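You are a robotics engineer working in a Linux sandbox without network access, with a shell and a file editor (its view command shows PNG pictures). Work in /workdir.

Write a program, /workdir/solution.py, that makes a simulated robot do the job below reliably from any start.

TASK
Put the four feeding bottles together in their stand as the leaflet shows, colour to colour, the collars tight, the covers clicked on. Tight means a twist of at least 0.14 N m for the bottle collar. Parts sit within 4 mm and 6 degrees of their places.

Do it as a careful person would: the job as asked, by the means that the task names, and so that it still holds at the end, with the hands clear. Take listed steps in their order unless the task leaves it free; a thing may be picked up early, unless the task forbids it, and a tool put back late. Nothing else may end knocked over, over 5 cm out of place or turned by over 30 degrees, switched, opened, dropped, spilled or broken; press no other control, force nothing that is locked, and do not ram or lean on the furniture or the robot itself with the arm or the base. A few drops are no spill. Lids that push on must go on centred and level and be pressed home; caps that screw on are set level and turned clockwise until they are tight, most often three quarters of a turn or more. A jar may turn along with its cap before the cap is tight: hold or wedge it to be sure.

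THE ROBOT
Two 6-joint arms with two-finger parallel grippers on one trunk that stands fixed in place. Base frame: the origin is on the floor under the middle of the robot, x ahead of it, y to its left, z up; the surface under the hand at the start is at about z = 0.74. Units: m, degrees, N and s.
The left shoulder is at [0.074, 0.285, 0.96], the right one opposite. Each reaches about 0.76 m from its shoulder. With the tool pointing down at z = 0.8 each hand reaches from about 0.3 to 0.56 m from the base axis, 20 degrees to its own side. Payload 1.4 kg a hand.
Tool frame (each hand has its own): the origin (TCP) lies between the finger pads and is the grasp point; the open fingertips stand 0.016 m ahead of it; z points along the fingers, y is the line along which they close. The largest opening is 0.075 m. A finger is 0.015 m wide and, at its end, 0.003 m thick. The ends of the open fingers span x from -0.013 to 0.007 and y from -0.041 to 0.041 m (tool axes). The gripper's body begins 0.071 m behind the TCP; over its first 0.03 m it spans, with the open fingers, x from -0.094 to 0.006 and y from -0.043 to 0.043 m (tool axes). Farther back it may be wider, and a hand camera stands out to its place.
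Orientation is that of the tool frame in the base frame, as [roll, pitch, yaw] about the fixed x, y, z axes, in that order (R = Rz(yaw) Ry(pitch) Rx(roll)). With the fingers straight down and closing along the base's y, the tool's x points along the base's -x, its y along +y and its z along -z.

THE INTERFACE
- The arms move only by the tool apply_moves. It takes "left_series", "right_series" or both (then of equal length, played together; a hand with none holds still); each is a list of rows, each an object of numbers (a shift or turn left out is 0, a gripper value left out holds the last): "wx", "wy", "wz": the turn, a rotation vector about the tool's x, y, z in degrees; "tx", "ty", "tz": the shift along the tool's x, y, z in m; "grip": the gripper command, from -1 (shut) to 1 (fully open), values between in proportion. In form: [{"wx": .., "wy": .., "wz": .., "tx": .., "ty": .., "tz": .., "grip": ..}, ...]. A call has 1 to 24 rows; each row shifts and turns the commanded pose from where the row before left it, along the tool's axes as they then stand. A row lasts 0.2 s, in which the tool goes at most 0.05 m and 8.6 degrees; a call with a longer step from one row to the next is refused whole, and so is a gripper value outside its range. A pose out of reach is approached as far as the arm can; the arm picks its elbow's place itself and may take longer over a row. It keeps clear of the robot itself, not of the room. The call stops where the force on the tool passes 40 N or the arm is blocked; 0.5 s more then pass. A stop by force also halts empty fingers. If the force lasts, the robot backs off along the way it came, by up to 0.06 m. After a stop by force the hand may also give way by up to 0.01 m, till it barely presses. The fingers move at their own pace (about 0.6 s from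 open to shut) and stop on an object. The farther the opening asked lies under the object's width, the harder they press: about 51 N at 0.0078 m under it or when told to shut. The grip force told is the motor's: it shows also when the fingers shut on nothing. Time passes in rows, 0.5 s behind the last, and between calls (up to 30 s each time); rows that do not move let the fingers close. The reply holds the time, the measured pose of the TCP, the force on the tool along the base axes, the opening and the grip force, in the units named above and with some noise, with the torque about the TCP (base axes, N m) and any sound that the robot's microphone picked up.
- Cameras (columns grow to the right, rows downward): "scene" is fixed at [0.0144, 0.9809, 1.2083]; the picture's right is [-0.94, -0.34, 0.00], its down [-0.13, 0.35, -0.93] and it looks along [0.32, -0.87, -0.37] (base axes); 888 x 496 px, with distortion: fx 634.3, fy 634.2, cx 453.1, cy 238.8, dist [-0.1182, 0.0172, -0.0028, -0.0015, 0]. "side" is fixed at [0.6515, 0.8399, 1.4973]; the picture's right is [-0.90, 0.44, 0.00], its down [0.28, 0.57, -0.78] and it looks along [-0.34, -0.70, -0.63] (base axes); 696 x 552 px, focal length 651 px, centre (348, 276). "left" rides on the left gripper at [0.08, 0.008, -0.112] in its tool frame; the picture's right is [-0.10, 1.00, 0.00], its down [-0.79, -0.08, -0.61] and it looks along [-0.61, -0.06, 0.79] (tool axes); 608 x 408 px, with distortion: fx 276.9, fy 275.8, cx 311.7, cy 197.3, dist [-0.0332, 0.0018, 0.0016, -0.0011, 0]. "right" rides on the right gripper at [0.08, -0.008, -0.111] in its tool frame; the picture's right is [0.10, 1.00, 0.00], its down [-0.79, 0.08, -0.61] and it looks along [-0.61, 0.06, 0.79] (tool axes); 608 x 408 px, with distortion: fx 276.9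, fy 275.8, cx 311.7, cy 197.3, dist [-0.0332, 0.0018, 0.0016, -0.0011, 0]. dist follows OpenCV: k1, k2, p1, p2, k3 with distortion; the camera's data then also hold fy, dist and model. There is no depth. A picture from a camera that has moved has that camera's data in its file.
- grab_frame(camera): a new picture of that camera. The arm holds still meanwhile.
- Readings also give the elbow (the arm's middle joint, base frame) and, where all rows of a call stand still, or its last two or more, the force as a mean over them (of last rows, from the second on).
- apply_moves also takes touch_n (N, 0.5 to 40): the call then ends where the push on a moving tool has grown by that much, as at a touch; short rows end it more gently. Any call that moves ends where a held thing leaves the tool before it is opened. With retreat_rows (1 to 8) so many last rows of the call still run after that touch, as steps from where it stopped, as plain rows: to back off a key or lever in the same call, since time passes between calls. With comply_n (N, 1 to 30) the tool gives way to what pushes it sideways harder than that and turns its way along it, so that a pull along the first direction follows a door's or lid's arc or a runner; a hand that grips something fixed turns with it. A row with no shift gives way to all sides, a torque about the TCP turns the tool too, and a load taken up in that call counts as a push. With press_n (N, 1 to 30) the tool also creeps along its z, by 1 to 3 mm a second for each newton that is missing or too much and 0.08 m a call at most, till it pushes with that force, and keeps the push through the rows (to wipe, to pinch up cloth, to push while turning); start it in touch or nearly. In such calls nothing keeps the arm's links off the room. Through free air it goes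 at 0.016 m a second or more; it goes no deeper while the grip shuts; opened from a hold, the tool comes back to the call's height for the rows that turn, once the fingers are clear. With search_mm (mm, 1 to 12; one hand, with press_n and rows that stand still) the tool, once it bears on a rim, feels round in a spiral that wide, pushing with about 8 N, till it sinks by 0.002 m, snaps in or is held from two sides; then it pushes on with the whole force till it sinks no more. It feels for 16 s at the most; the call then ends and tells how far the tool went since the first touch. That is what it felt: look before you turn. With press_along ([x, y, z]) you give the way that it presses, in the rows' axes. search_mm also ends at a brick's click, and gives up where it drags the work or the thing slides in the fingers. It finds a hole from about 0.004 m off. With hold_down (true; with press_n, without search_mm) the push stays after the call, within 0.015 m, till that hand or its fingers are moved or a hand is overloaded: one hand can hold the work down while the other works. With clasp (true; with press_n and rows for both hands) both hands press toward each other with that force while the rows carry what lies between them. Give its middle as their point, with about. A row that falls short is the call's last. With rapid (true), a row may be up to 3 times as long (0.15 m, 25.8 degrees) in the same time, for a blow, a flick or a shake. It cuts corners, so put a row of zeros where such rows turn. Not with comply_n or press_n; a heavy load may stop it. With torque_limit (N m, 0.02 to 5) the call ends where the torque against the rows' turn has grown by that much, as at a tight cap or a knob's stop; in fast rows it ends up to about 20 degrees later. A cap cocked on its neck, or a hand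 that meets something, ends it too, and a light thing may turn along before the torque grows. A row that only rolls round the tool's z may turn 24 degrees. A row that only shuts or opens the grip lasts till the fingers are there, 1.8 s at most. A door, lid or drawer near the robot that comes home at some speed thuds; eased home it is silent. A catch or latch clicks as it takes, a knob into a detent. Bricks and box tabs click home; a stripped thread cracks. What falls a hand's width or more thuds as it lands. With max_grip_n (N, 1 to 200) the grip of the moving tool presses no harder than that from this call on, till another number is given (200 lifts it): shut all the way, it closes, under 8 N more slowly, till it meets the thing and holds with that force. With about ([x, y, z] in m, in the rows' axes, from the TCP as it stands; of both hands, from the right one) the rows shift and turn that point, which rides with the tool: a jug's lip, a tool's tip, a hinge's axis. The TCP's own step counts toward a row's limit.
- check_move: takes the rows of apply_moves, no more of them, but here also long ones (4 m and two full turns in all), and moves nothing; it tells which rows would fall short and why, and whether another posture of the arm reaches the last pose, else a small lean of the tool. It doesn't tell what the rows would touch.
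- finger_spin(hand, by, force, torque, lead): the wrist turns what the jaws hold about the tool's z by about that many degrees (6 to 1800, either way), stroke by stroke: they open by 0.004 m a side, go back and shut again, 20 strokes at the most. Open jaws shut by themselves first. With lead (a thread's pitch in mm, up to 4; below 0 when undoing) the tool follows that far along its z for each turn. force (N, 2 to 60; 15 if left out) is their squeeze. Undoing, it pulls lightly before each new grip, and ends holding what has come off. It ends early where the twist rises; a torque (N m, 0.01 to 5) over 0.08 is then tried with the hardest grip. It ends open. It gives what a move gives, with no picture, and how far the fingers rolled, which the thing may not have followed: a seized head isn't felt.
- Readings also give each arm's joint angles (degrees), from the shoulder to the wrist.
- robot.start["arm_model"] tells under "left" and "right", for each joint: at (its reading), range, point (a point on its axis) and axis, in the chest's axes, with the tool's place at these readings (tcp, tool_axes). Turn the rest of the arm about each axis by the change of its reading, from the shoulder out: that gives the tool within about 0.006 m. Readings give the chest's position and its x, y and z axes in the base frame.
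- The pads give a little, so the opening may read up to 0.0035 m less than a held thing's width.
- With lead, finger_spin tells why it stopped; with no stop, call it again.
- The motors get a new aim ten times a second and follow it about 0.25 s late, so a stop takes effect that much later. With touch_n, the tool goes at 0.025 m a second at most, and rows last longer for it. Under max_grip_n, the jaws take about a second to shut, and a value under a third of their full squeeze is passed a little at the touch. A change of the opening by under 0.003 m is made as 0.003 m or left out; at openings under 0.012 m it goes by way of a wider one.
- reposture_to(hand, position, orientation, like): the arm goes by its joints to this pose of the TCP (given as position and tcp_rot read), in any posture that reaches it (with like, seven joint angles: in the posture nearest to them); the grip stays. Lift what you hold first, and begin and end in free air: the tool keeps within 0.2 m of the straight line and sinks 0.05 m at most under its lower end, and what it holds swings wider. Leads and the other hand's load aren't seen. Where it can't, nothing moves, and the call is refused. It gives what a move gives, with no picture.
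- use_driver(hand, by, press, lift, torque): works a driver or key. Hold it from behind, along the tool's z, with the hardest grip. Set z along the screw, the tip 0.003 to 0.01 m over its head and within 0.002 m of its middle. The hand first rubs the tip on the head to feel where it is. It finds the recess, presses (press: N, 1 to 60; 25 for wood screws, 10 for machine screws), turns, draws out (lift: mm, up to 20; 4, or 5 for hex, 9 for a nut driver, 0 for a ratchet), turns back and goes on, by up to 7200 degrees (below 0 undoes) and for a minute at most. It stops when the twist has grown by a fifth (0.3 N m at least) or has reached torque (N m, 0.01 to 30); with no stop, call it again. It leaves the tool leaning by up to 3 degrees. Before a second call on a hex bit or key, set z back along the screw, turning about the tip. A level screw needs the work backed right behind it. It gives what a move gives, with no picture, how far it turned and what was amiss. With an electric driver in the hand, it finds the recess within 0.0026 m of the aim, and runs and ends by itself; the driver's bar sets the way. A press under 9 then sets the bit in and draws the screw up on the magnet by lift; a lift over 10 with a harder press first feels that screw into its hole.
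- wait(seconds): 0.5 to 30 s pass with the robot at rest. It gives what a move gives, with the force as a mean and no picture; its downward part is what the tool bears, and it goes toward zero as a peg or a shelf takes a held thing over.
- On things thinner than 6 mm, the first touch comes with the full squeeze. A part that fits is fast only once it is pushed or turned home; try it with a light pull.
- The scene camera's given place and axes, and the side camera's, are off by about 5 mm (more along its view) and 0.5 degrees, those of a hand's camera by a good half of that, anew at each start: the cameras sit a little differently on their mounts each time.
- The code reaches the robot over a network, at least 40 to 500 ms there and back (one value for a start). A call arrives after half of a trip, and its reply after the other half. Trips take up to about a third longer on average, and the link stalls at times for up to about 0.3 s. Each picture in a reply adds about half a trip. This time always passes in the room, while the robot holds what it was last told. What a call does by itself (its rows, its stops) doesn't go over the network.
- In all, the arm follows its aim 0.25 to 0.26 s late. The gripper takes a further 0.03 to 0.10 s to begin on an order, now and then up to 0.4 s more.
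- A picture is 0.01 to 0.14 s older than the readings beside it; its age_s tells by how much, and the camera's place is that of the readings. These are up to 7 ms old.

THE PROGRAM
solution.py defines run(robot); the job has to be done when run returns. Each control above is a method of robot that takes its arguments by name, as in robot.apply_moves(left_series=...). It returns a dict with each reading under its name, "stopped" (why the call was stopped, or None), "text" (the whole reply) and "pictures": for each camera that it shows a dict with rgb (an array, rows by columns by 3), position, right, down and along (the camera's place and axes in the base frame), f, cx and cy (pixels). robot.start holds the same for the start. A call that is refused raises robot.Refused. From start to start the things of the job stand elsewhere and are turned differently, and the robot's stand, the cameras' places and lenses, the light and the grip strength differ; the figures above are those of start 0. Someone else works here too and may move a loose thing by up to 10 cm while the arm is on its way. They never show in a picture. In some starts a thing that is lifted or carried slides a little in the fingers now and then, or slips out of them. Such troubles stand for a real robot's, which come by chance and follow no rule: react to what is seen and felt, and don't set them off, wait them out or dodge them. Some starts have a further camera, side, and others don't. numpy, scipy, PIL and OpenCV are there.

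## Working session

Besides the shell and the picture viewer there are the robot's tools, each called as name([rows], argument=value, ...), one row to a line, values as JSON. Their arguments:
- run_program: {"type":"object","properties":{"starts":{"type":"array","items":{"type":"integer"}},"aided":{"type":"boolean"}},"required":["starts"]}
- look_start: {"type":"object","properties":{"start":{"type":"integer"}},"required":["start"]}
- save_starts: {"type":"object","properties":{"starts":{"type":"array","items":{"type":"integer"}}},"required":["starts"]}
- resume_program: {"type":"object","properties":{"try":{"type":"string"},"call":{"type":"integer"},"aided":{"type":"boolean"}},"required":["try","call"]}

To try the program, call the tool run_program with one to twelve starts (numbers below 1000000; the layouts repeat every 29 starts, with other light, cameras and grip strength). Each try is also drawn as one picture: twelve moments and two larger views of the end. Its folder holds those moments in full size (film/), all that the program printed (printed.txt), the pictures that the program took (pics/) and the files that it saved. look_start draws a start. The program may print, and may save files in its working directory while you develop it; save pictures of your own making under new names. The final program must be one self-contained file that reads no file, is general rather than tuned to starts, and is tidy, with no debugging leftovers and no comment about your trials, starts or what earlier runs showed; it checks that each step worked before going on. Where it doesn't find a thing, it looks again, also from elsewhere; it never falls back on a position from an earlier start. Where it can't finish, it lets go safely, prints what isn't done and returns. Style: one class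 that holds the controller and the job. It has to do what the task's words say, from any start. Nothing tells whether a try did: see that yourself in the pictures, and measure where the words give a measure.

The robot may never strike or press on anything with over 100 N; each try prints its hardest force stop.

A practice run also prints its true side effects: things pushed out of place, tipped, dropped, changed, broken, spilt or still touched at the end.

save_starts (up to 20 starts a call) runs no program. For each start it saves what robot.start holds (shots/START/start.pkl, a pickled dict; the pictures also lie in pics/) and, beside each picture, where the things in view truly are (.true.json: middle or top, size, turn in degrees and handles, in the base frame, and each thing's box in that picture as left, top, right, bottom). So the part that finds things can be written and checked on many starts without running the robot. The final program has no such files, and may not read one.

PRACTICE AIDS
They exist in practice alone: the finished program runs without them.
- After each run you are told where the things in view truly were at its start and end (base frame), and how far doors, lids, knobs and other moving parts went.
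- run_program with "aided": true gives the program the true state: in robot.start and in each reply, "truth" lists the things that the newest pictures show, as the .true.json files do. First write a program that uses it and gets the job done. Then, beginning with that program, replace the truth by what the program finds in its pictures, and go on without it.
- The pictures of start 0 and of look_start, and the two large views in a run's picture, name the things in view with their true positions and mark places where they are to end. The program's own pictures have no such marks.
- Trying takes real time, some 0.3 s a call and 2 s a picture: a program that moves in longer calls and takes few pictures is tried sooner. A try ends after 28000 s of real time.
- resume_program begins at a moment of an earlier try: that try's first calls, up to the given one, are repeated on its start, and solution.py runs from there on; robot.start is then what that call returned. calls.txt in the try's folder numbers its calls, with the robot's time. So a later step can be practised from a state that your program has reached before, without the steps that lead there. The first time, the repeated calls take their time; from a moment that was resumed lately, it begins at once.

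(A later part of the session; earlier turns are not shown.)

```bash
cd /workdir; cat src/h_handle.py
```

```text
    # ------------------------------------------------------------ handling

    def pick(self, part, plan):
        """Takes a part up as planned, following it with the camera on the way in."""
        hand, pose, how, planned = plan.hand, plan.pose, HANDLING[part.kind], self.where(part)
        self.park(other_hand(hand))
        self.set_gap(hand, plan.grip.opening)
        way = way_out(pose, plan.grip)
        self.travel(hand, self.solve(hand, shifted(pose, STANDOFF * way)))
        for short, within in ((0.025, 0.003), (0.0, 0.0015)):
            self.doubt([part], [0.002, 0.002, 0], [0, 0, 0.03])
            self.look(hand)
            part.lost |= part.share > 0.4 and part.match < 0.4
            goal = aligned(pose, *planned, *self.where(part))
            if part.lost or norm((goal - pose)[:3, 3]) > 0.008 or angle_between(planned[1], part.axis) > 10 * DEG:
                raise RuntimeError("it is not where it was")
            self.glide(hand, shifted(goal, (short + 0.003) * way), 0.012)
            self.settle(hand, shifted(goal, short * way), within)
        self.set_gap(hand, 0, how.force)
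        if not 0.5 * plan.grip.width < self.gap(hand) < plan.grip.opening - 0.003:
            part.lost = True
            raise RuntimeError("the fingers have missed it")
        tool = self.tool(hand)
        at_stand = from_box(part.foot, *self.stand()) < 0.02 or part.foot[2] > TABLE + 0.03
        foot, axis = ([1, 0, 1] * (vector @ tool[:3, :3]) for vector in (part.foot - tool[:3, 3], part.axis))
        part.hand, part.grip, self.arms[hand].held = hand, plan.grip, part
        self.set_part(part, foot, axis, [0.001, 0.001, 0.001], 0.01)
        self.rise(hand, how.pauses[0] if at_stand else 0.03)
        self.check_hold(part)

    def check_hold(self, part, strict=True, swing=0):
        """Measures how a part lies in the fingers, where it may have swung so many degrees. Returns its slide."""
        if self.gap(part.hand) < 0.003:
            raise RuntimeError("it has slipped out of the fingers")
        foot, axis = part.foot.copy(), part.axis.copy()
        self.doubt([part], [0.001, 0.0002, 0.001], [0.003, 0.01 + swing / 500, 0.003], PINCH)
        view = self.look(part.hand)
        if part.match < 0.75:
            self.find_in_fingers(view, part, swing)
        if part.match < 0.35:
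            self.find_in_fingers(view, part, 32)
        if strict and part.match < 0.25 and part.filled < 0.6 and part.share > 0.15:
            raise RuntimeError("it does not show in the fingers")
        return max(norm(part.foot - foot), 0.05 * angle_between(part.axis, axis))

    def placing(self, part, foot, axis, drop):
        """The best tool pose in which to bring the held part down on a place; None if there is none."""
        poses = swung(aligned(self.tool(part.hand), *self.where(part), foot, axis), foot, np.c_[SPINS] * axis)
        cost = self.costs(part.hand, poses, drop * UP, part.grip.opening)
        return poses[cost.argmin()] if np.isfinite(cost.min()) else None

    def put(self, part, place, pauses, strict=True):
        """Sets the held part down where place() says, and lets go. It is checked at two heights on the way."""
        hand, how, (high, low), nudge = part.hand, HANDLING[part.kind], pauses, NUDGES[0]

        def above(height):
            aside = turn(2, np.arctan2(-pose[0, 1], pose[1, 1])) @ nudge
            return shifted(aligned(pose, *self.where(part, pose), *place()), height * UP + aside)

        for _ in range(4):
            pose = self.placing(part, *place(), high)
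            if pose is None:
                raise RuntimeError("the hand cannot put it there")
            self.travel(hand, self.solve(hand, above(high)))
            slide = self.check_hold(part, strict, 16 * (part.kind == "vent"))  # its long tube swings easily
            if strict and self.stand_lost:
                raise RuntimeError("the stand is not where it was")
            if slide < 0.005:
                break
        self.settle(hand, above(high), 0.002, part.foot)
        for tried, nudge in enumerate(NUDGES):
            self.glide(hand, above(low + 0.002), 0.015)
            self.check_hold(part, strict and part.kind != "vent", 8 * bool(tried))
            self.settle(hand, above(low), 0.0012, part.foot)
            self.glide(hand, above(0.6 * low), 0.008)
            if self.feel_down(part, above, how.press * strict) < how.proud or not strict:
                break
            self.ease(hand)
        else:
            raise RuntimeError("it does not go down on its place")
        if part.kind == "teat":  # it goes over the vent's knob only as it gets round again
            self.set_gap(hand, self.gap(hand) + 0.0065, how.force)
            self.bear(hand, above(-0.002), part.foot, [0])
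        else:
            self.ease(hand)
        self.let_go(hand)

    def feel_down(self, part, above, press):
        """Lowers the held part till it stays put under that push. Returns how high over its place it is."""
        def height():
            return -self.miss(part.hand, above(0), part.foot)[0][2]

        force, floor = 0, 0.003 if part.kind == "teat" else -0.003
        for _ in range(14):
            before = height()
            self.bear(part.hand, above(max(before - 0.005, floor - 0.003)), part.foot, [force])
            if self.gap(part.hand) < 0.003:
                raise RuntimeError("it has slipped out of the fingers")
            stuck, caught = before - height() < 0.0018, height() > HANDLING[part.kind].proud
            if height() < floor or stuck and force >= (min(press, 1.5) if caught else press):
                break
            force = force + 1.5 if stuck else max(force - 1.5, 0)
        return height()

    def let_go(self, hand):
        """Opens the fingers; a part that they held is taken to be where it was then."""
        part = self.arms[hand].held
        if part:
            self.set_part(part, *self.where(part), 0.004, 0.1)
            part.hand = self.arms[hand].held = None
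        self.set_gap(hand, part.grip.opening if part else self.gap(hand) + 0.014)

    def lay_down(self, part, planned=None):
        """Sets the held part down on the table, at the planned spot or at one that the hand can get to."""
        hand, near = part.hand, self.where(part)[0]
        spots = [spot for tilt in RESTING_TILTS[part.kind] for spot in self.free_spots(part, near, tilt)]
        for spot in [planned] * bool(planned) + spots:
            if self.placing(part, *spot, 0.03) is not None:
                self.put(part, lambda: spot, (0.03, 0.012), strict=False)
                lying = abs(spot[1][2]) < 0.9
                self.set_part(part, *spot, [0.004, 0.004, 0.0003], np.array([0.005, 0.005, 0.1]) * lying)
                self.rise(hand, 0.05)
                self.look(hand)
                return
        raise RuntimeError("there is no room to set it down")

    def free_hand(self, hand):
        """After a setback: opens the fingers, lifts the hand clear, and lays down what it still holds."""
        part = self.arms[hand].held
        self.call("wait", seconds=0.5)
        if part and self.gap(hand) < 0.003:
            self.let_go(hand)
            part.known, part.lost, part.foot[2] = False, True, TABLE
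        elif not part and self.reply[hand + "_gripper_force"] > 2:
            self.let_go(hand)
        if self.tool(hand)[2, 3] < TABLE + 0.22:
            self.rise(hand, HANDLING[part.kind].pauses[0] if self.arms[hand].held else 0.05)
        if self.arms[hand].held:
            self.check_hold(part, False, 16)
            self.lay_down(part)

    def recover(self):
        for hand, arm in self.arms.items():
            for _ in range(3):
                try:
                    self.free_hand(hand)
                    break
                except (RuntimeError, self.robot.Refused) as trouble:
                    print(f"The {hand} hand is not free yet: {trouble}.")
            if arm.held:
                arm.held.lost = True
                self.let_go(hand)
```

```bash
cd /workdir; cat src/i_job.py
```

```text
    # ------------------------------------------------------------ screwing and pressing

    def wedged(self, poses, ring, leans):
        """Poses that go along with a bottle as it is leant in its ring by these rotation vectors."""
        lift = 0.02 * np.sin(np.minimum(norm(leans), 7 * DEG))
        return shifted(swung(poses, self.stack(ring)[0].foot + 0.016 * UP, leans), np.multiply.outer(lift, UP))

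    def bearing_costs(self, hand, poses, way, gap, point, force, skip=()):
        """The costs of poses in which a point of the tool is to push, as the wrist gives way to that."""
        give = np.abs(yielding(self.solve(hand, poses), point, force)[..., 3:]).max(-1) / DEG
        strain = (give / 7) ** 2 + np.select([give < 10, give < 12.5], [0, TIGHT_SPOT], np.inf)
        return self.costs(hand, poses, way, gap, skip) + strain

    def side_pushes(self, ring, size):
        """Level pushes of that size, each with a cost. They go more along the stand than across, not to tip it."""
        pose = self.stand()[0]
        inward = pose[:3, 1] * np.sign(pose[:3, 1] @ (pose[:3, 3] - ring.foot))
        ways = [(0, 0), (180, 0.3), (45, 1), (-45, 1), (135, 1.2), (-135, 1.2)] if size else [(0, 0)]
        return [(size * turn(2, angle * DEG) @ inward, cost) for angle, cost in ways]

    def choose_stroke(self, collar, force, push, longest):
        """The best clockwise stroke round a collar, bearing down with that force or less and pushing it aside."""
        grip, best = GRIPS["collar"][0], Record(cost=np.inf)
        centre = self.seat(collar)[0] + grip.height * UP
        tilts = np.arange(-55, 56, 5) * DEG
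        poses = poses_round(centre, UP, tilts, PINCH)
        for down, penalty in ((force, 0), (0.85 * force, 3), (0.7 * force, 6)):
            for hand in SIDE if best.cost > penalty + 5 else []:
                upright = self.bearing_costs(hand, poses, 0.04 * UP, 0.06, PINCH, -down * UP) + np.c_[tilts] ** 2
                for side, cost in self.side_pushes(collar.ring, push):
                    cost, lean = cost + upright + penalty, WEDGE * np.cross(UP, unit(side))
                    if push and cost.min() + 2.5 < best.cost:
                        cost += self.bearing_costs(hand, self.wedged(poses, collar.ring, lean), 0 * UP, grip.width,
                                                   PINCH, side - down * UP, self.stack(collar.ring)) / 2
                    worst = cost
                    for steps in range(1, round(longest / SPINS[1]) + 1):
                        worst = np.maximum(worst, np.roll(cost, steps, 1))
                        total = worst.min() + 2.5 * longest / SPINS[steps]
                        if steps > 1 and total < best.cost:
                            pose = shifted(poses.reshape(-1, 4, 4)[worst.argmin()], -centre)
                            best = Record(cost=total, hand=hand, force=down, push=side, lean=lean, pose=pose,
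                                          angle=SPINS[steps])
        if not np.isfinite(best.cost):
            raise RuntimeError("no hand can turn it")
        return best

    def turn_collar(self, collar, stroke, start):
        """Grips the collar, turns it through one stroke and lets go. It is tight if it stops the wrist twice."""
        hand, centre = stroke.hand, carry(start, PINCH[None])[0]

        def sweep(first, last, rows, **options):
            """Moves between two states: the angle turned, the share of the bottle's lean, and the push."""
            angle, share, force = np.linspace(first, last, rows + 1)[1:].T
            poses = self.wedged(swung(start, centre, -np.c_[angle] * UP), collar.ring, np.c_[share] * stroke.lean)
            return self.bear(hand, poses, PINCH, force, np.c_[share] * stroke.push / stroke.force - UP, **options)

        self.set_gap(hand, 0, 40)
        if abs(self.gap(hand) - GRIPS["collar"][0].width) > 0.005:
            raise RuntimeError("the fingers have missed it")
        sweep((0, 0, 0), (0, 0, stroke.force), 5)
        wedge, angle, stops = stroke.lean.any(), 0.0, 0
        if wedge:
            sweep((0, 0, stroke.force), (0, 1, stroke.force), 6)
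        while True:
            rows = int((stroke.angle - angle) / ((3.3 if wedge else 7) * DEG)) + 1
            stop = sweep((angle, 1, stroke.force), (stroke.angle, 1, stroke.force), rows, torque_limit=TIGHT_TORQUE)
            turned = (start[:3, :3] @ self.tool(hand)[:3, :3].T @ rotation(stroke.lean))[:2, 0]
            angle = (np.arctan2(turned[1], turned[0]) + 1) % (2 * np.pi) - 1
            stops += "torque" in str(stop)
            if stops == 2 or "torque" not in str(stop) or angle > stroke.angle - 5 * DEG:
                break
            sweep((angle, 1, 0), (angle, 1, stroke.force), 5)
        force = 0 if stop else stroke.force
        if wedge:
            sweep((angle, 1, force), (angle, 0, force), 4)
        sweep((angle, 0, force), (angle, 0, 0), 4 if force else 1)
        self.set_gap(hand, 0.06)
        back = np.linspace(angle, 0, 2 + int(abs(angle) / (7.5 * DEG)))
        self.go(hand, self.solve(hand, swung(start, centre, -np.c_[back] * UP)))
        return stops == 2

    def screw(self, collar, stroke, angle):
        """Turns a collar stroke by stroke till it is tight, by that angle at most. Returns whether it is tight."""
        hand, stack = stroke.hand, self.stack(collar.ring)

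        def start(height=0.0):
            return shifted(stroke.pose, self.seat(collar)[0] + (GRIPS["collar"][0].height - 0.002 + height) * UP)

        self.park(other_hand(hand))
        self.set_gap(hand, 0.06)
        if norm(self.miss(hand, start())[0]) > 0.005 or self.miss(hand, start())[1] > 3 * DEG:
            self.travel(hand, self.solve(hand, start(0.04)))
            self.look(hand)
            self.settle(hand, start(0.03), 0.002)
            self.glide(hand, start(0.002), 0.012)
        tight = False
        while angle > 0 and not tight:
            self.settle(hand, start(), 0.0015)
            tight, angle = self.turn_collar(collar, stroke, start()), angle - stroke.angle
            self.unsettle(collar.ring, 1 + stroke.lean.any())
            self.doubt([collar], [0, 0, 0.0015], 0.01)
            self.look(hand)
        self.rise(hand, 0.04)
        return tight

    def tighten(self, collar):
        """Runs the collar down with the bottle pushed on the stand, then wedges the bottle in its ring to finish."""
        self.screw(collar, self.choose_stroke(collar, 11, 0, 210 * DEG), 560 * DEG)
        if not any(self.screw(collar, self.choose_stroke(collar, 15, push, 70 * DEG), 200 * DEG) for push in (4, 5.5)):
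            raise RuntimeError("it does not come tight")
        bottle = self.stack(collar.ring)[0]
        self.tie(collar, bottle, TIGHT_SEAT, [0.0005, 0.0005, 0.003], 0.04)
        self.verify(collar, fresh=True)
        if (collar.foot - bottle.foot)[2] > TIGHT_SEAT + 0.0025:
            raise RuntimeError("it has not gone down its thread")

    def click(self, cover):
        """Presses a cover home with the shut fingertips."""
        bottle = self.stack(cover.ring)[0]

        def top():
            return bottle.foot + (HANDLING["cover"].seat + PROFILES["cover"][-1, 1]) * bottle.axis

        tilts, choices = np.arange(-55, 56, 2.5) * DEG, []
        for hand in SIDE:
            for slant in (0, 0.07, 0.14):  # a push that slants outwards spares the wrist of a stretched arm
                out = slant * unit((top() - arm_base(hand)) * [1, 1, 0])
                poses = poses_round(-0.045 * out, UP, tilts, FINGERTIP)
                cost = self.bearing_costs(hand, shifted(poses, top()), 0.04 * UP, 0, FINGERTIP, 20 * (out - UP), [cover])
                cost += 1.5 * np.c_[tilts] ** 2 + 6 * slant
                choices.append((cost.min(), hand, out - UP, poses.reshape(-1, 4, 4)[cost.argmin()]))
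        cost, hand, way, pose = min(choices, key=lambda choice: choice[0])
        if not np.isfinite(cost):
            raise RuntimeError("no hand can press it")
        self.park(other_hand(hand))
        self.set_gap(hand, 0, 20)
        self.travel(hand, self.solve(hand, shifted(pose, top() + 0.04 * UP)))
        self.look(hand)
        self.settle(hand, shifted(pose, top() + 0.008 * UP), 0.0015)
        self.glide(hand, shifted(pose, top()), 0.004)
        force = 0
        while "snap" not in self.heard and force < 32:
            force += 8
            if self.bear(hand, shifted(pose, top()), FINGERTIP, np.linspace(force - 8, force, 5)[1:], way):
                force = 0
                break
        cover.done = "snap" in self.heard
        self.bear(hand, shifted(pose, top()), FINGERTIP, np.linspace(force, 0, 6)[1:], way)
        self.rise(hand, 0.04)
        self.set_gap(hand, 0.06)
        self.unsettle(cover.ring)
        if "snap" not in self.heard:
            self.verify(cover, fresh=True)
            raise RuntimeError("it has not clicked")
        self.look(hand)

    # ------------------------------------------------------------ the job

    def seat(self, part):
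        """Where a part's foot and axis belong."""
        if part.kind == "bottle":
            return part.ring.foot + PLATE * UP, UP
        bottle = self.stack(part.ring)[0]
        return bottle.foot + HANDLING[part.kind].seat * bottle.axis, bottle.axis.copy()

    def off_seat(self, part):
        """How far a part is from its seat, and by what angle."""
        foot, axis = self.seat(part)
        return norm(part.foot - foot + HANDLING[part.kind].rim * (part.axis - axis)), angle_between(part.axis, axis)

    @staticmethod
    def apart(part, point):
        """How far a part's axis passes from a point, seen from above."""
        return norm((part.foot + np.linspace(0, PROFILES[part.kind][-1, 1], 7)[:, None] * part.axis - point)[:, :2]).min()

    def unsettle(self, ring, scale=1):
        """Allows for what a touch may have done to a bottle in its ring, and to the stand."""
        self.doubt([*filter(self.in_stand, self.parts)], scale * np.array([0.0005, 0.0005, 0]), [0, 0, 0.004 * scale], ring.foot)
        if self.stack(ring):
            self.doubt(self.stack(ring), [0.001, 0.001, 0], 0.003)

    def verify(self, part, fresh=False):
        """Makes sure that a fitted part shows on its seat. If not, it and those above it count as loose."""
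        how = HANDLING[part.kind]
        for tried in range(4):
            if fresh or tried:
                self.inspect(part.foot + GRIPS[part.kind][0].height * part.axis, 0.2)
            shift, angle = self.off_seat(part)
            seen = (part.match > 0.45 or tried > 1 and part.filled > 0.75) and part.share > 0.15
            if seen and shift < 0.005 and angle < 8 * DEG:
                return
            self.doubt([part], 0.002 * tried, 0.08 * tried, part.foot + how.rim * part.axis)
        for other in self.stack(part.ring):
            if other.index[0] >= part.index[0]:
                other.fitted = other.done = False
        part.lost = not seen
        raise RuntimeError(f"the {part.kind} does not sit in its place")

    def make_way(self, others):
        """Takes the first of these parts that a hand can get at to a free spot. Returns whether there was one."""
        for other in others:
            plan = self.plan(other, aside=True)
            if np.isfinite(plan.cost):
                self.pick(other, plan)
                self.lay_down(other, plan.spot)
                return True
        return False

    def bring(self, part):
        """Takes a part to its seat, or a step nearer to it. Returns whether it is there."""
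        shift, angle = self.off_seat(part)
        if shift > 0.004 or angle > 7 * DEG:
            loose = [other for other in self.parts[4:] if other is not part and not (other.lost or other.fitted)]
            if self.make_way(other for other in loose if self.apart(other, part.ring.foot) < 0.03 or (
                    part.kind == "bottle" != other.kind and not part.setbacks // 3 and self.walled_in(other))):
                return False
            plan = self.plan(part)
            if plan.cost > TIGHT_SPOT and self.make_way(
                    other for other in loose if self.in_the_way(other, part, plan.cost)):
                return False
            if not np.isfinite(plan.cost):
                raise RuntimeError("no hand can get it to its place")
            part.failed.append(plan)  # unless it works
            self.pick(part, plan)
            if plan.spot:
                self.lay_down(part, plan.spot)
                part.failed.pop()
                return False
            self.put(part, lambda: self.seat(part), HANDLING[part.kind].pauses)
            self.unsettle(part.ring)
            if part.kind == "bottle":
                self.tie(part, part.ring, PLATE, [0.0015, 0.0015, 0.0003], 0.012)
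            else:
                self.tie(part, self.stack(part.ring)[0], HANDLING[part.kind].seat, 0.0015,
                         0.015 if part.kind == "cover" else 0.035)
            part.fitted = True
            self.rise(plan.hand, 0.045)
            self.look(plan.hand)
        part.fitted = True
        self.verify(part)
        return True

    def advance(self, part):
        """Does the next thing that a part needs."""
        self.heard = ""
        if not (self.find_stand() and self.search(part)):
            part.setbacks += 3
            raise RuntimeError("it is nowhere to be seen")
        if not part.fitted and not self.bring(part):
            part.setbacks += 0.5
            return
        if part.kind == "collar":
            self.verify(self.stack(part.ring)[2])
            self.tighten(part)
        elif part.kind == "cover":
            self.click(part)
        part.done = True

    def next_part(self):
        """Of the parts whose turn it is by the leaflet, the one in hand or else the one that is easiest to take."""
        for level, kind in enumerate(HANDLING):
            due = [part for part in self.parts if part.kind == kind and not part.done and part.setbacks < MOST_SETBACKS
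                   and sum(below.done for below in self.stack(part.ring)) == level]
            due = [part for part in due if part.setbacks // 3 == min(other.setbacks for other in due) // 3]
            if len(due) > 1:
                return min(due, key=lambda part: 0 if part.setbacks or part.fitted or part.lost else min(
                    self.grasps(hand, part, GRIPS[kind][0])[1].min() for hand in SIDE))
            if due:
                return due[0]
        return None

    def share_out(self):
        """Gives each part its ring: by colour, and the vents and teats in their order from right to left."""
        for kind in HANDLING:
            parts, rings = [part for part in self.parts if part.kind == kind], self.rings
            if parts[0].paint == parts[1].paint:
                parts, rings = (sorted(things, key=lambda thing: thing.foot[1]) for things in (parts, rings))
            for part, ring in zip(parts, rings):
                part.ring = ring

    def work(self):
        while self.knocks < MOST_KNOCKS and (part := self.next_part()):
            try:
                self.advance(part)
            except (RuntimeError, self.robot.Refused) as trouble:
                print(f"The {part.kind} for the {part.ring.paint} ring: {trouble}.")
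                part.setbacks += 1
                self.recover()

    def finish(self):
        """Lets go of everything, takes the hands clear, and tells what is not done."""
        for hand in SIDE:
            try:
                self.let_go(hand)
                self.park(hand)
            except (RuntimeError, self.robot.Refused) as trouble:
                print(f"The {hand} hand is not parked: {trouble}.")
        left = [f"a {part.paint} {part.kind}" for part in self.parts[4:] if not part.done]
        print("Not done: " + ", ".join(left) + "." if left else "All four bottles are put together.")

    def run(self):
        try:
            self.survey()
            self.share_out()
            self.work()
        except (RuntimeError, self.robot.Refused) as trouble:
            print(f"Stopped: {trouble}.")
        self.finish()


def run(robot):
    BottleJob(robot).run()
```

```bash
cd /workdir; cat src/d_see.py
```

```text
def finger_corners(gap, side):
    """Corners of the cuts through one finger, in the tool frame."""
    return np.array([[x, side * (gap / 2 + y), z] for z, *span, thick in FINGER for x in span for y in (0, thick)])


def resting_height(kind, axis):
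    """How high a part's foot lies over the surface that it rests on."""
    return (PROFILES[kind] @ [norm(axis[:2]), -axis[2]]).max()


class BottleJob:
    """The controller and the job."""

    def __init__(self, robot):
        self.robot, self.reply = robot, robot.start
        self.parts, self.posts, self.eyes = [], [], []
        self.surveyed, self.stand_lost, self.work_area, self.heard, self.knocks = False, False, None, "", 0
        self.boxes = {"robot": (make_pose([0, 0, 0.8], np.eye(3)), np.array([0.17, 0.44, 0.062]))}
        self.random = np.random.default_rng(0)
        self.state = np.zeros(2 * ARM_SIZE + 6 * 4 * len(PROFILES))
        self.cov = np.diag(np.r_[ARM_SPREAD, ARM_SPREAD, 0 * self.state[2 * ARM_SIZE:]] ** 2)
        self.arms = {}
        for k, hand in enumerate(SIDE):
            index = np.arange(k * ARM_SIZE, (k + 1) * ARM_SIZE)
            tool = shifted(read_pose(self.reply, hand), arm_base(hand))
            self.arms[hand] = Record(index=index, state=self.state[index[0]:index[-1] + 1], held=None,
                                     mount=np.linalg.inv(tool) @ camera_pose(self.reply["pictures"][hand]),
                                     aim=read_pose(self.reply, hand), q=self.joints(hand), lag=np.zeros(6),
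                                     looked_from=self.joints(hand), rack_hue=0)
        for kind in PROFILES:
            for colour in COLOURS:
                at = 2 * ARM_SIZE + 6 * len(self.parts)
                self.parts.append(Record(
                    kind=kind, paint={"vent": "pale blue", "teat": "yellow"}.get(kind, colour),
                    index=np.arange(at, at + 6), foot=self.state[at:at + 3], axis=self.state[at + 3:at + 6],
                    known=False, lost=True, hand=None, ring=None, fitted=False, done=False, setbacks=0,
                    failed=[], sightings=0, match=0.0, share=0.0, filled=0.0))
        self.rings = self.parts[:4]

    # ------------------------------------------------------------ where things are

    def joints(self, hand):
        return inverse(read_pose(self.reply, hand))

    def tool(self, hand):
        return true_arm(hand, self.arms[hand].state, self.joints(hand))[1]

    def solve(self, hand, pose):
        return joints_for(hand, self.arms[hand].state, pose)

    def gap(self, hand):
        return self.reply[hand + "_finger_gap"]

    def where(self, part, tool=None):
        """A part's foot and axis in the base frame; those of a held part are kept in the tool frame."""
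        if part.hand is None:
            return part.foot.copy(), part.axis.copy()
        tool = self.tool(part.hand) if tool is None else tool
        return tool[:3, :3] @ part.foot + tool[:3, 3], tool[:3, :3] @ part.axis

    def in_stand(self, part):
        return part.fitted or self.surveyed and part.kind == "ring"

    def stack(self, ring):
        """The parts that sit in a ring, from the bottle up."""
        return [part for part in self.parts if part.ring is ring and part.fitted]

    def set_part(self, part, foot, axis, spread, lean):
        """Starts a part's estimate afresh, with these spreads of its position and of its axis."""
        part.foot[:], part.axis[:] = foot, unit(axis)
        self.cov[part.index], self.cov[:, part.index] = 0, 0
        self.doubt([part], spread, lean)

    def tie(self, part, base, height, spread, lean):
        """Starts a part's estimate afresh on the axis of another part, at a height above that one's foot."""
        link = np.eye(6) + height * np.eye(6, k=3)
        self.state[part.index] = link @ self.state[base.index]
        self.cov[part.index] = link @ self.cov[base.index]
        self.cov[:, part.index] = self.cov[:, base.index] @ link.T
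        self.doubt([part], spread, lean, part.foot + HANDLING[part.kind].rim * part.axis)

    def doubt(self, parts, spread, lean, pivot=None):
        """Allows for a common shift of these parts, and a turn about a pivot or the first one's foot."""
        moves, pivot = np.zeros((6, len(self.state))), parts[0].foot if pivot is None else pivot
        lean = np.reshape(lean, (-1, 1))
        for part in parts:
            moves[:3, part.index[:3]] = np.eye(3) * spread
            moves[3:, part.index[:3]] = np.cross(np.eye(3), part.foot - pivot) * lean
            moves[3:, part.index[3:]] = np.cross(np.eye(3), part.axis) * lean
        self.cov += moves.T @ moves

    # ------------------------------------------------------------ seeing

    def look(self, hand):
        """Takes a picture with a hand's camera and brings the estimates up to date with it."""
        view = self.open_view(hand, self.robot.grab_frame(camera=hand)["pictures"][hand])
        self.eyes.append(view.pose[:3, 3])
        self.track(view)
        self.discover(view)
        return view

    def open_view(self, hand, picture):
        arm = self.arms[hand]
        view = make_view(picture, arm.rack_hue)
        view.hand, view.q = hand, inverse(shifted(view.pose @ np.linalg.inv(arm.mount), -arm_base(hand)))
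        keep = np.exp(-norm(view.q - arm.looked_from) / (30 * DEG))
        drift, arm.looked_from = arm.index[DRIFT], view.q
        self.state[drift] *= keep
        self.cov[drift] *= keep
        self.cov[:, drift] *= keep
        self.cov[drift, drift] += (1.03 - keep ** 2) * ARM_SPREAD[DRIFT] ** 2
        self.aim(view)
        nudged = self.camera(hand, arm.state + 1e-5 * np.eye(ARM_SIZE), view.q)[1] @ np.linalg.inv(view.pose)
        view.twists = np.c_[nudged[:, :3, 3], rotation_vector(nudged[:, :3, :3])].T / 1e-5
        covered = np.zeros(view.rgb.shape[:2], np.uint8)
        body = np.array([[x, y, z] for x in (-0.094, 0.008) for y in (-0.07, 0.07) for z in (-0.09, -0.064)])
        for corners in [finger_corners(self.gap(hand), side) for side in (1, -1)] + [body]:
            pixels = project(view, carry(view.tool, corners)).astype(np.int32)
            cv2.fillConvexPoly(covered, cv2.convexHull(pixels), 1)
        margin = int(7 + 3000 * np.sqrt(np.diag(self.cov)[arm.index[MOUNT_SHIFT]].max()))
        view.covered = cv2.dilate(covered, np.ones((margin, margin))) > 0
        return view

    def camera(self, hand, state, q):
        tool = true_arm(hand, state, q)[1]
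        return tool, tool @ self.arms[hand].mount @ make_pose(state[..., MOUNT_SHIFT],
                                                              rotation(state[..., MOUNT_TURN]))

    def aim(self, view):
        view.tool, view.pose = self.camera(view.hand, self.arms[view.hand].state, view.q)

    def seen_at(self, view, part):
        return self.where(part, view.tool if part.hand == view.hand else None)

    def middle(self, view, part):
        foot, axis = self.seen_at(view, part)
        return foot + axis * PROFILES[part.kind][-1, 1] / 2

    def visible_outline(self, view, part):
        """The share of a part's outline that nothing hides, and that shows against another paint."""
        line = outline(view, part.kind, *self.seen_at(view, part))
        whole, eye = len(line.mark), view.pose[:3, 3]
        if part.hand and part.kind in SQUASH:
            across, middle = view.tool[:3, 1], self.middle(view, part)
            line.points -= SQUASH[part.kind] * np.outer((line.points - middle) @ across, across)
            line.pixels = project(view, line.points)
        line = subset(line, in_sight(view, line.pixels))
        for other in self.parts:
            if other.index is part.index or other.lost or not len(line.mark):
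                continue
            towards = self.middle(view, other) - eye
            size = norm(PROFILES[other.kind] - [0, PROFILES[other.kind][-1, 1] / 2]).max()
            if norm(np.cross(unit(line.points - eye), towards)).min() > size + 0.004:
                continue
            within, beyond = (ray_hits(other.kind, *self.seen_at(view, other), eye,
                                       rays(view, line.pixels + shift * line.across)) for shift in (-2, 2.5))
            alike = other.paint == part.paint and other.kind != "bottle"
            hidden = (within < line.distance - 0.002) | (beyond < line.distance - 0.012)
            line = subset(line, ~hidden & ~(alike & np.isfinite(beyond) & (line.mark == RIM)))
        return line, len(line.mark) / max(whole, 1)

    def sensitivity(self, view, part, points, slopes):
        """How picture measures with these slopes at points of a part change with the state."""
        rows = np.zeros((len(points), len(self.state)))
        arm, (foot, axis) = self.arms[view.hand], self.seen_at(view, part)
        rows[:, arm.index] = -np.c_[slopes, np.cross(points, slopes)] @ view.twists
        frame = np.eye(3)
        if part.hand:
            rows[:, arm.index[:MOUNT_SHIFT.start]] = 0
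            frame = view.tool[:3, :3]
        rows[:, part.index] = np.c_[slopes @ frame, np.cross(np.cross(points - foot, slopes), axis) @ frame]
        return rows

    def centre_on(self, view, parts):
        """Shifts the estimates till the parts' outlines lie on their paint, as a start for the edge fit."""
        cov = self.cov.copy()

        def forecast(part):
            point = self.middle(view, part)
            rows = self.sensitivity(view, part, np.array([point, point]), pixel_slopes(view, point))
            return project(view, point), rows, rows @ cov @ rows.T + 1.2 ** 2 * np.eye(2)

        for _ in range(3):
            matches = []
            for part in parts:
                pixel, _, spread = forecast(part)
                window = int(min(50, 3.5 * np.sqrt(np.linalg.eigvalsh(spread)[1])))
                if window > 5 and (window < 20 or part.kind not in ("vent", "teat")):
                    line = self.visible_outline(view, part)[0]
                    shift, score = best_shift(view.paint[part.paint], line, window)
                    if score > 0.45 and line.painted.sum() > 14:
                        matches.append((score, part, pixel + shift))
            for _, part, found in sorted(matches, key=lambda match: -match[0]):
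                pixel, rows, spread = forecast(part)
                if (found - pixel) @ np.linalg.solve(spread, found - pixel) < 20:
                    gain = cov @ rows.T @ np.linalg.inv(spread)
                    self.state += gain @ (found - pixel)
                    cov -= gain @ rows @ cov
                    self.aim(view)
            if not matches:
                break

    def fit_edges(self, view, parts, prior, cov, reaches):
        """An iterated Kalman update from the parts' edges. Returns the new covariance."""
        posterior = cov
        for reach in reaches:
            size = len(prior)
            normal = np.zeros((size + 1, size + 1))
            for part in parts:
                line, part.share = self.visible_outline(view, part)
                part.shown, part.match, part.support = line.painted.sum(), 0.0, 0
                if part.shown < 8:
                    continue
                # A cover's sides mirror what is round them, so its paint ends less sharply.
                blur = max(1, 0.001 * (part.kind == "cover") * view.focal[0] / line.distance.mean())
                sheen = part.kind == "collar" and not part.fitted and line.distance.mean() < 0.22
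                offset, weight = find_edges(view, line, part.paint, round(reach * blur), sheen or bool(part.hand))
                offset /= blur
                close = (weight > 0) & (np.abs(offset) < max(reach - 1, 1.2))
                part.match = close[line.painted].mean()
                part.support = close.sum() - 2 * (~close & line.painted).sum()
                if part.match < 0.45:
                    continue
                weight *= np.where(line.painted, 1, 0.4) / (1 + (offset / (0.4 * reach)) ** 2)
                weight *= min(1, 25 / weight.sum()) / 0.45 ** 2
                rows = self.sensitivity(view, part, line.points, line.slopes) / blur
                rows = np.c_[rows, offset + rows @ (self.state - prior)]
                swell = 0.25 ** 2 + (0.00015 * view.focal[0] / line.distance.mean()) ** 2
                common = weight @ rows  # a swelling of the whole outline tells nothing
                normal += (rows.T * weight) @ rows - np.outer(common, common) / (weight.sum() + 1 / swell)
            posterior = np.linalg.solve(np.eye(size) + cov @ normal[:size, :size], cov)
            self.state[:] = prior + posterior @ normal[:size, size]
            for part in self.parts:
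                part.axis[:] = unit(part.axis)
            self.aim(view)
        return (posterior + posterior.T) / 2

    def paint_within(self, view, part):
        """The share of a part's picture that has its paint."""
        centre = project(view, self.middle(view, part))
        pixels = centre + (self.visible_outline(view, part)[0].pixels - centre) * np.reshape([0.1, 0.4, 0.7], (3, 1, 1))
        return sample(view.paint[part.paint], pixels).mean()

    def track(self, view):
        parts = []
        for part in self.parts:
            part.match, part.shown, part.share, part.filled = 0.0, 0, 0.0, 0.0
            if part.known and part.hand in (None, view.hand):
                local = (self.middle(view, part) - view.pose[:3, 3]) @ view.pose[:3, :3]
                if norm(local) < 0.62 and local[2] > 0.5 * norm(local):
                    parts.append(part)
        prior = self.state.copy()
        self.centre_on(view, parts)
        self.cov = self.fit_edges(view, parts, prior, self.cov, (4, 3, 2, 2))
        for part in parts:
            if part.kind == "cover" and part.shown >= 8:  # its glossy outline may mirror other colours
                part.filled = self.paint_within(view, part)
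            if part.match > 0.6 and part.share > 0.3:
                part.lost, part.sightings = False, part.sightings + 1
            elif part.match < 0.3 and part.share > 0.6 and part.shown > 25:
                part.lost |= not (part.hand or self.in_stand(part))
            if not (part.hand or part.fitted) and any(
                    other is not part and other.kind == part.kind and not other.lost and not other.hand
                    and norm(self.middle(view, other) - self.middle(view, part)) < 0.008 for other in parts):
                part.known, part.lost = False, True  # one thing has been taken for two
        matches = [part.match for part in parts if self.in_stand(part) and part.share > 0.4 and part.shown > 25]
        if len(matches) > 1:
            self.stand_lost = np.median(matches) < (0.6 if self.stand_lost else 0.25)

    def unexplained_blobs(self, view, paint):
        """Patches of a paint over the table that belong to no known part."""
        mask = ((view.paint[paint] > 0.5) & ~view.covered).astype(np.uint8)
        for part in self.parts:
            if not part.lost and (part.paint == paint or part.kind == "bottle"):
                pixels = outline(view, part.kind, *self.seen_at(view, part)).pixels
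                if len(pixels) > 2 and part.kind == "vent":
                    for pixel in pixels:
                        cv2.circle(mask, tuple(pixel.astype(int)), 3, 0, -1)
                    foot, axis = self.seen_at(view, part)
                    for radius, height in PROFILES["vent"][1:5]:
                        point = foot + height * axis
                        size = int(radius * view.focal[0] / norm(point - view.pose[:3, 3]))
                        cv2.circle(mask, tuple(project(view, point).astype(int)), size, 0, -1)
                elif len(pixels) > 2 and part.paint == paint:
                    hull = cv2.convexHull(pixels.astype(np.int32))
                    cv2.fillConvexPoly(mask, hull, 0)
                    cv2.polylines(mask, [hull], True, 0, 5)
        _, labels, stats, centres = cv2.connectedComponentsWithStats(mask)
        for (*_, width, height, area), centre in zip(stats[1:], centres[1:]):
            point = at_height(view, centre, TABLE + 0.02)
            distance = norm(point - view.pose[:3, 3])
            above = np.array([at_height(view, centre, TABLE + height) for height in (0.09, 0.14, 0.19)])
            printed = "leaflet" in self.boxes and from_box(above, *self.boxes["leaflet"]).min() < 0
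            if (area * (distance / view.focal[0]) ** 2 > 0.018 ** 2 and area > 40 and distance < 0.58
                    and 0.1 < point[0] < 0.95 and abs(point[1]) < 0.9 and not printed):
                yield centre, max(width, height), mask

    def discover(self, view):
        """Searches a view for the parts whose place is not known."""
        for paint in dict.fromkeys(part.paint for part in self.parts):
            for _ in range(3):
                missing = [part for part in self.parts if part.paint == paint and part.lost]
                if not missing or not any(self.identify(view, missing, *blob)
                                          for blob in self.unexplained_blobs(view, paint)):
                    break

    def best_fit(self, view, guesses, spreads):
        """Fits the likeliest of some guesses at a part to the picture's edges. Returns the best, if any fits."""
        saved, tried, best = self.state.copy(), [], None
        for guess in sorted(guesses, key=lambda guess: -guess.score):
            if guess.score < 0.3 or len(tried) == 4 + len(guesses) // 60:
                break
            if any(other.kind == guess.kind and norm(other.foot - guess.foot) < 0.008
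                   and angle_between(other.axis, guess.axis) < 20 * DEG for other in tried):
                continue
            tried.append(guess)
            probe = Record(**{**vars(guess.part), "kind": guess.kind})
            probe.foot[:], probe.axis[:] = guess.foot, guess.axis
            cov = np.zeros_like(self.cov)
            cov[probe.index, probe.index] = np.square(spreads(guess.axis))
            self.fit_edges(view, [probe], self.state.copy(), cov, (4, 3, 2, 2))
            if probe.match > 0.5 and probe.support > (best.support if best else -np.inf):
                best = Record(**{**vars(probe), "foot": probe.foot.copy(), "axis": probe.axis.copy()})
            self.state[:] = saved
        return best

    def identify(self, view, missing, centre, size, mask):
        """Tries the shapes of their paint on a blob, and takes the best one if it is one of these parts."""
        image = view.paint[missing[0].paint] * cv2.dilate(mask, np.ones((3, 3)))

        def guesses(kind, axes, lift=0.0):
            """The shape with each of these axes, moved over the table to where it best covers the blob."""
            for axis in axes:
                offset = axis * PAINTED_MIDDLE[kind]
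                height = TABLE + lift + (kind != "ring") * resting_height(kind, axis) + offset[2]
                middle = at_height(view, centre, height)
                for window in (min(40, size // 2 + 2), 10):
                    shift, score = best_shift(image, outline(view, kind, middle - offset, axis), window)
                    middle = at_height(view, project(view, middle) + shift, height)
                    if score < 0.25 or norm(shift) < 4:
                        break
                yield Record(part=missing[0], kind=kind, foot=middle - offset, axis=axis, score=score)

        def resting(axis):
            return np.r_[0.01, 0.01, np.array([0.003, 0.15, 0.15, 0.05]) * (abs(axis[2]) < 0.9)]

        def propped(_):
            return np.r_[np.full(3, 0.015), np.full(3, 0.15)]

        wanted = dict.fromkeys(part.kind for part in missing if self.surveyed and part.kind != "ring")
        kinds = dict.fromkeys(part.kind for part in self.parts if part.paint == missing[0].paint)
        spreads = resting
        best = self.best_fit(view, [guess for kind in kinds for guess in guesses(
            kind, axes_at(RESTING_TILTS[kind][:None if kind in wanted else 1]))], spreads)
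        if wanted and not (best and best.match > 0.85):  # it may lean on something or lie on it
            aloft = at_height(view, centre, TABLE + 0.14)
            lifts = [0.0, 0.025] + [0.125] * any(norm((ring.foot - aloft)[:2]) < 0.04 for ring in self.rings)
            other = self.best_fit(view, [guess for kind in wanted for lift in lifts
                                         for guess in guesses(kind, axes_at(range(0, 181, 15)), lift)], propped)
            if other and (not best or other.support > best.support + 0.3 * best.shown):
                best, spreads = other, propped
        choices = [part for part in missing if best and part.kind == best.kind]
        if not choices or best.match < 0.72 or best.share < 0.6 or best.support < 12:
            return False
        part = min(choices, key=lambda choice: norm(choice.foot - best.foot))
        part.known, part.lost, part.sightings = True, False, -2 if spreads is propped else 0
        self.set_part(part, best.foot, best.axis, [0.05, 0.05, spreads(best.axis)[2] + 0.0001],
                      spreads(best.axis)[:2:-1])
        self.cov = self.fit_edges(view, [part], self.state.copy(), self.cov, (2, 2))
        return True

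    def find_in_fingers(self, view, part, swing):
        """Searches a view for a held part that may have slid, or swung by so many degrees, and takes a better fit."""
        guesses, down = [], unit(-view.tool[2, :3] * [1, 0, 1])
        for rot in turn(1, np.arange(-swing, swing + 1, 8) * DEG):
            for slide in np.arange(-0.006, 0.025, 0.003):
                guess = Record(part=part, kind=part.kind, index=part.index, hand=part.hand, paint=part.paint,
                               foot=PINCH + rot @ (part.foot - PINCH) + slide * down, axis=rot @ part.axis)
                guess.score = best_shift(view.paint[part.paint], self.visible_outline(view, guess)[0], 2)[1]
                guesses.append(guess)
        lean = 0.07 if swing else 0.015
        best = self.best_fit(view, guesses, lambda _: [0.002, 0.001, 0.002, lean, 0.01, lean])
        if best and best.match > max(part.match + 0.15, 0.5 + swing / 150) and best.share > 0.6 * part.share:
            self.set_part(part, best.foot, best.axis, [0.0015, 0.001, 0.0015], [0.01, lean / 2, 0.01])
            self.cov = self.fit_edges(view, [part], self.state.copy(), self.cov, (2, 2))
```

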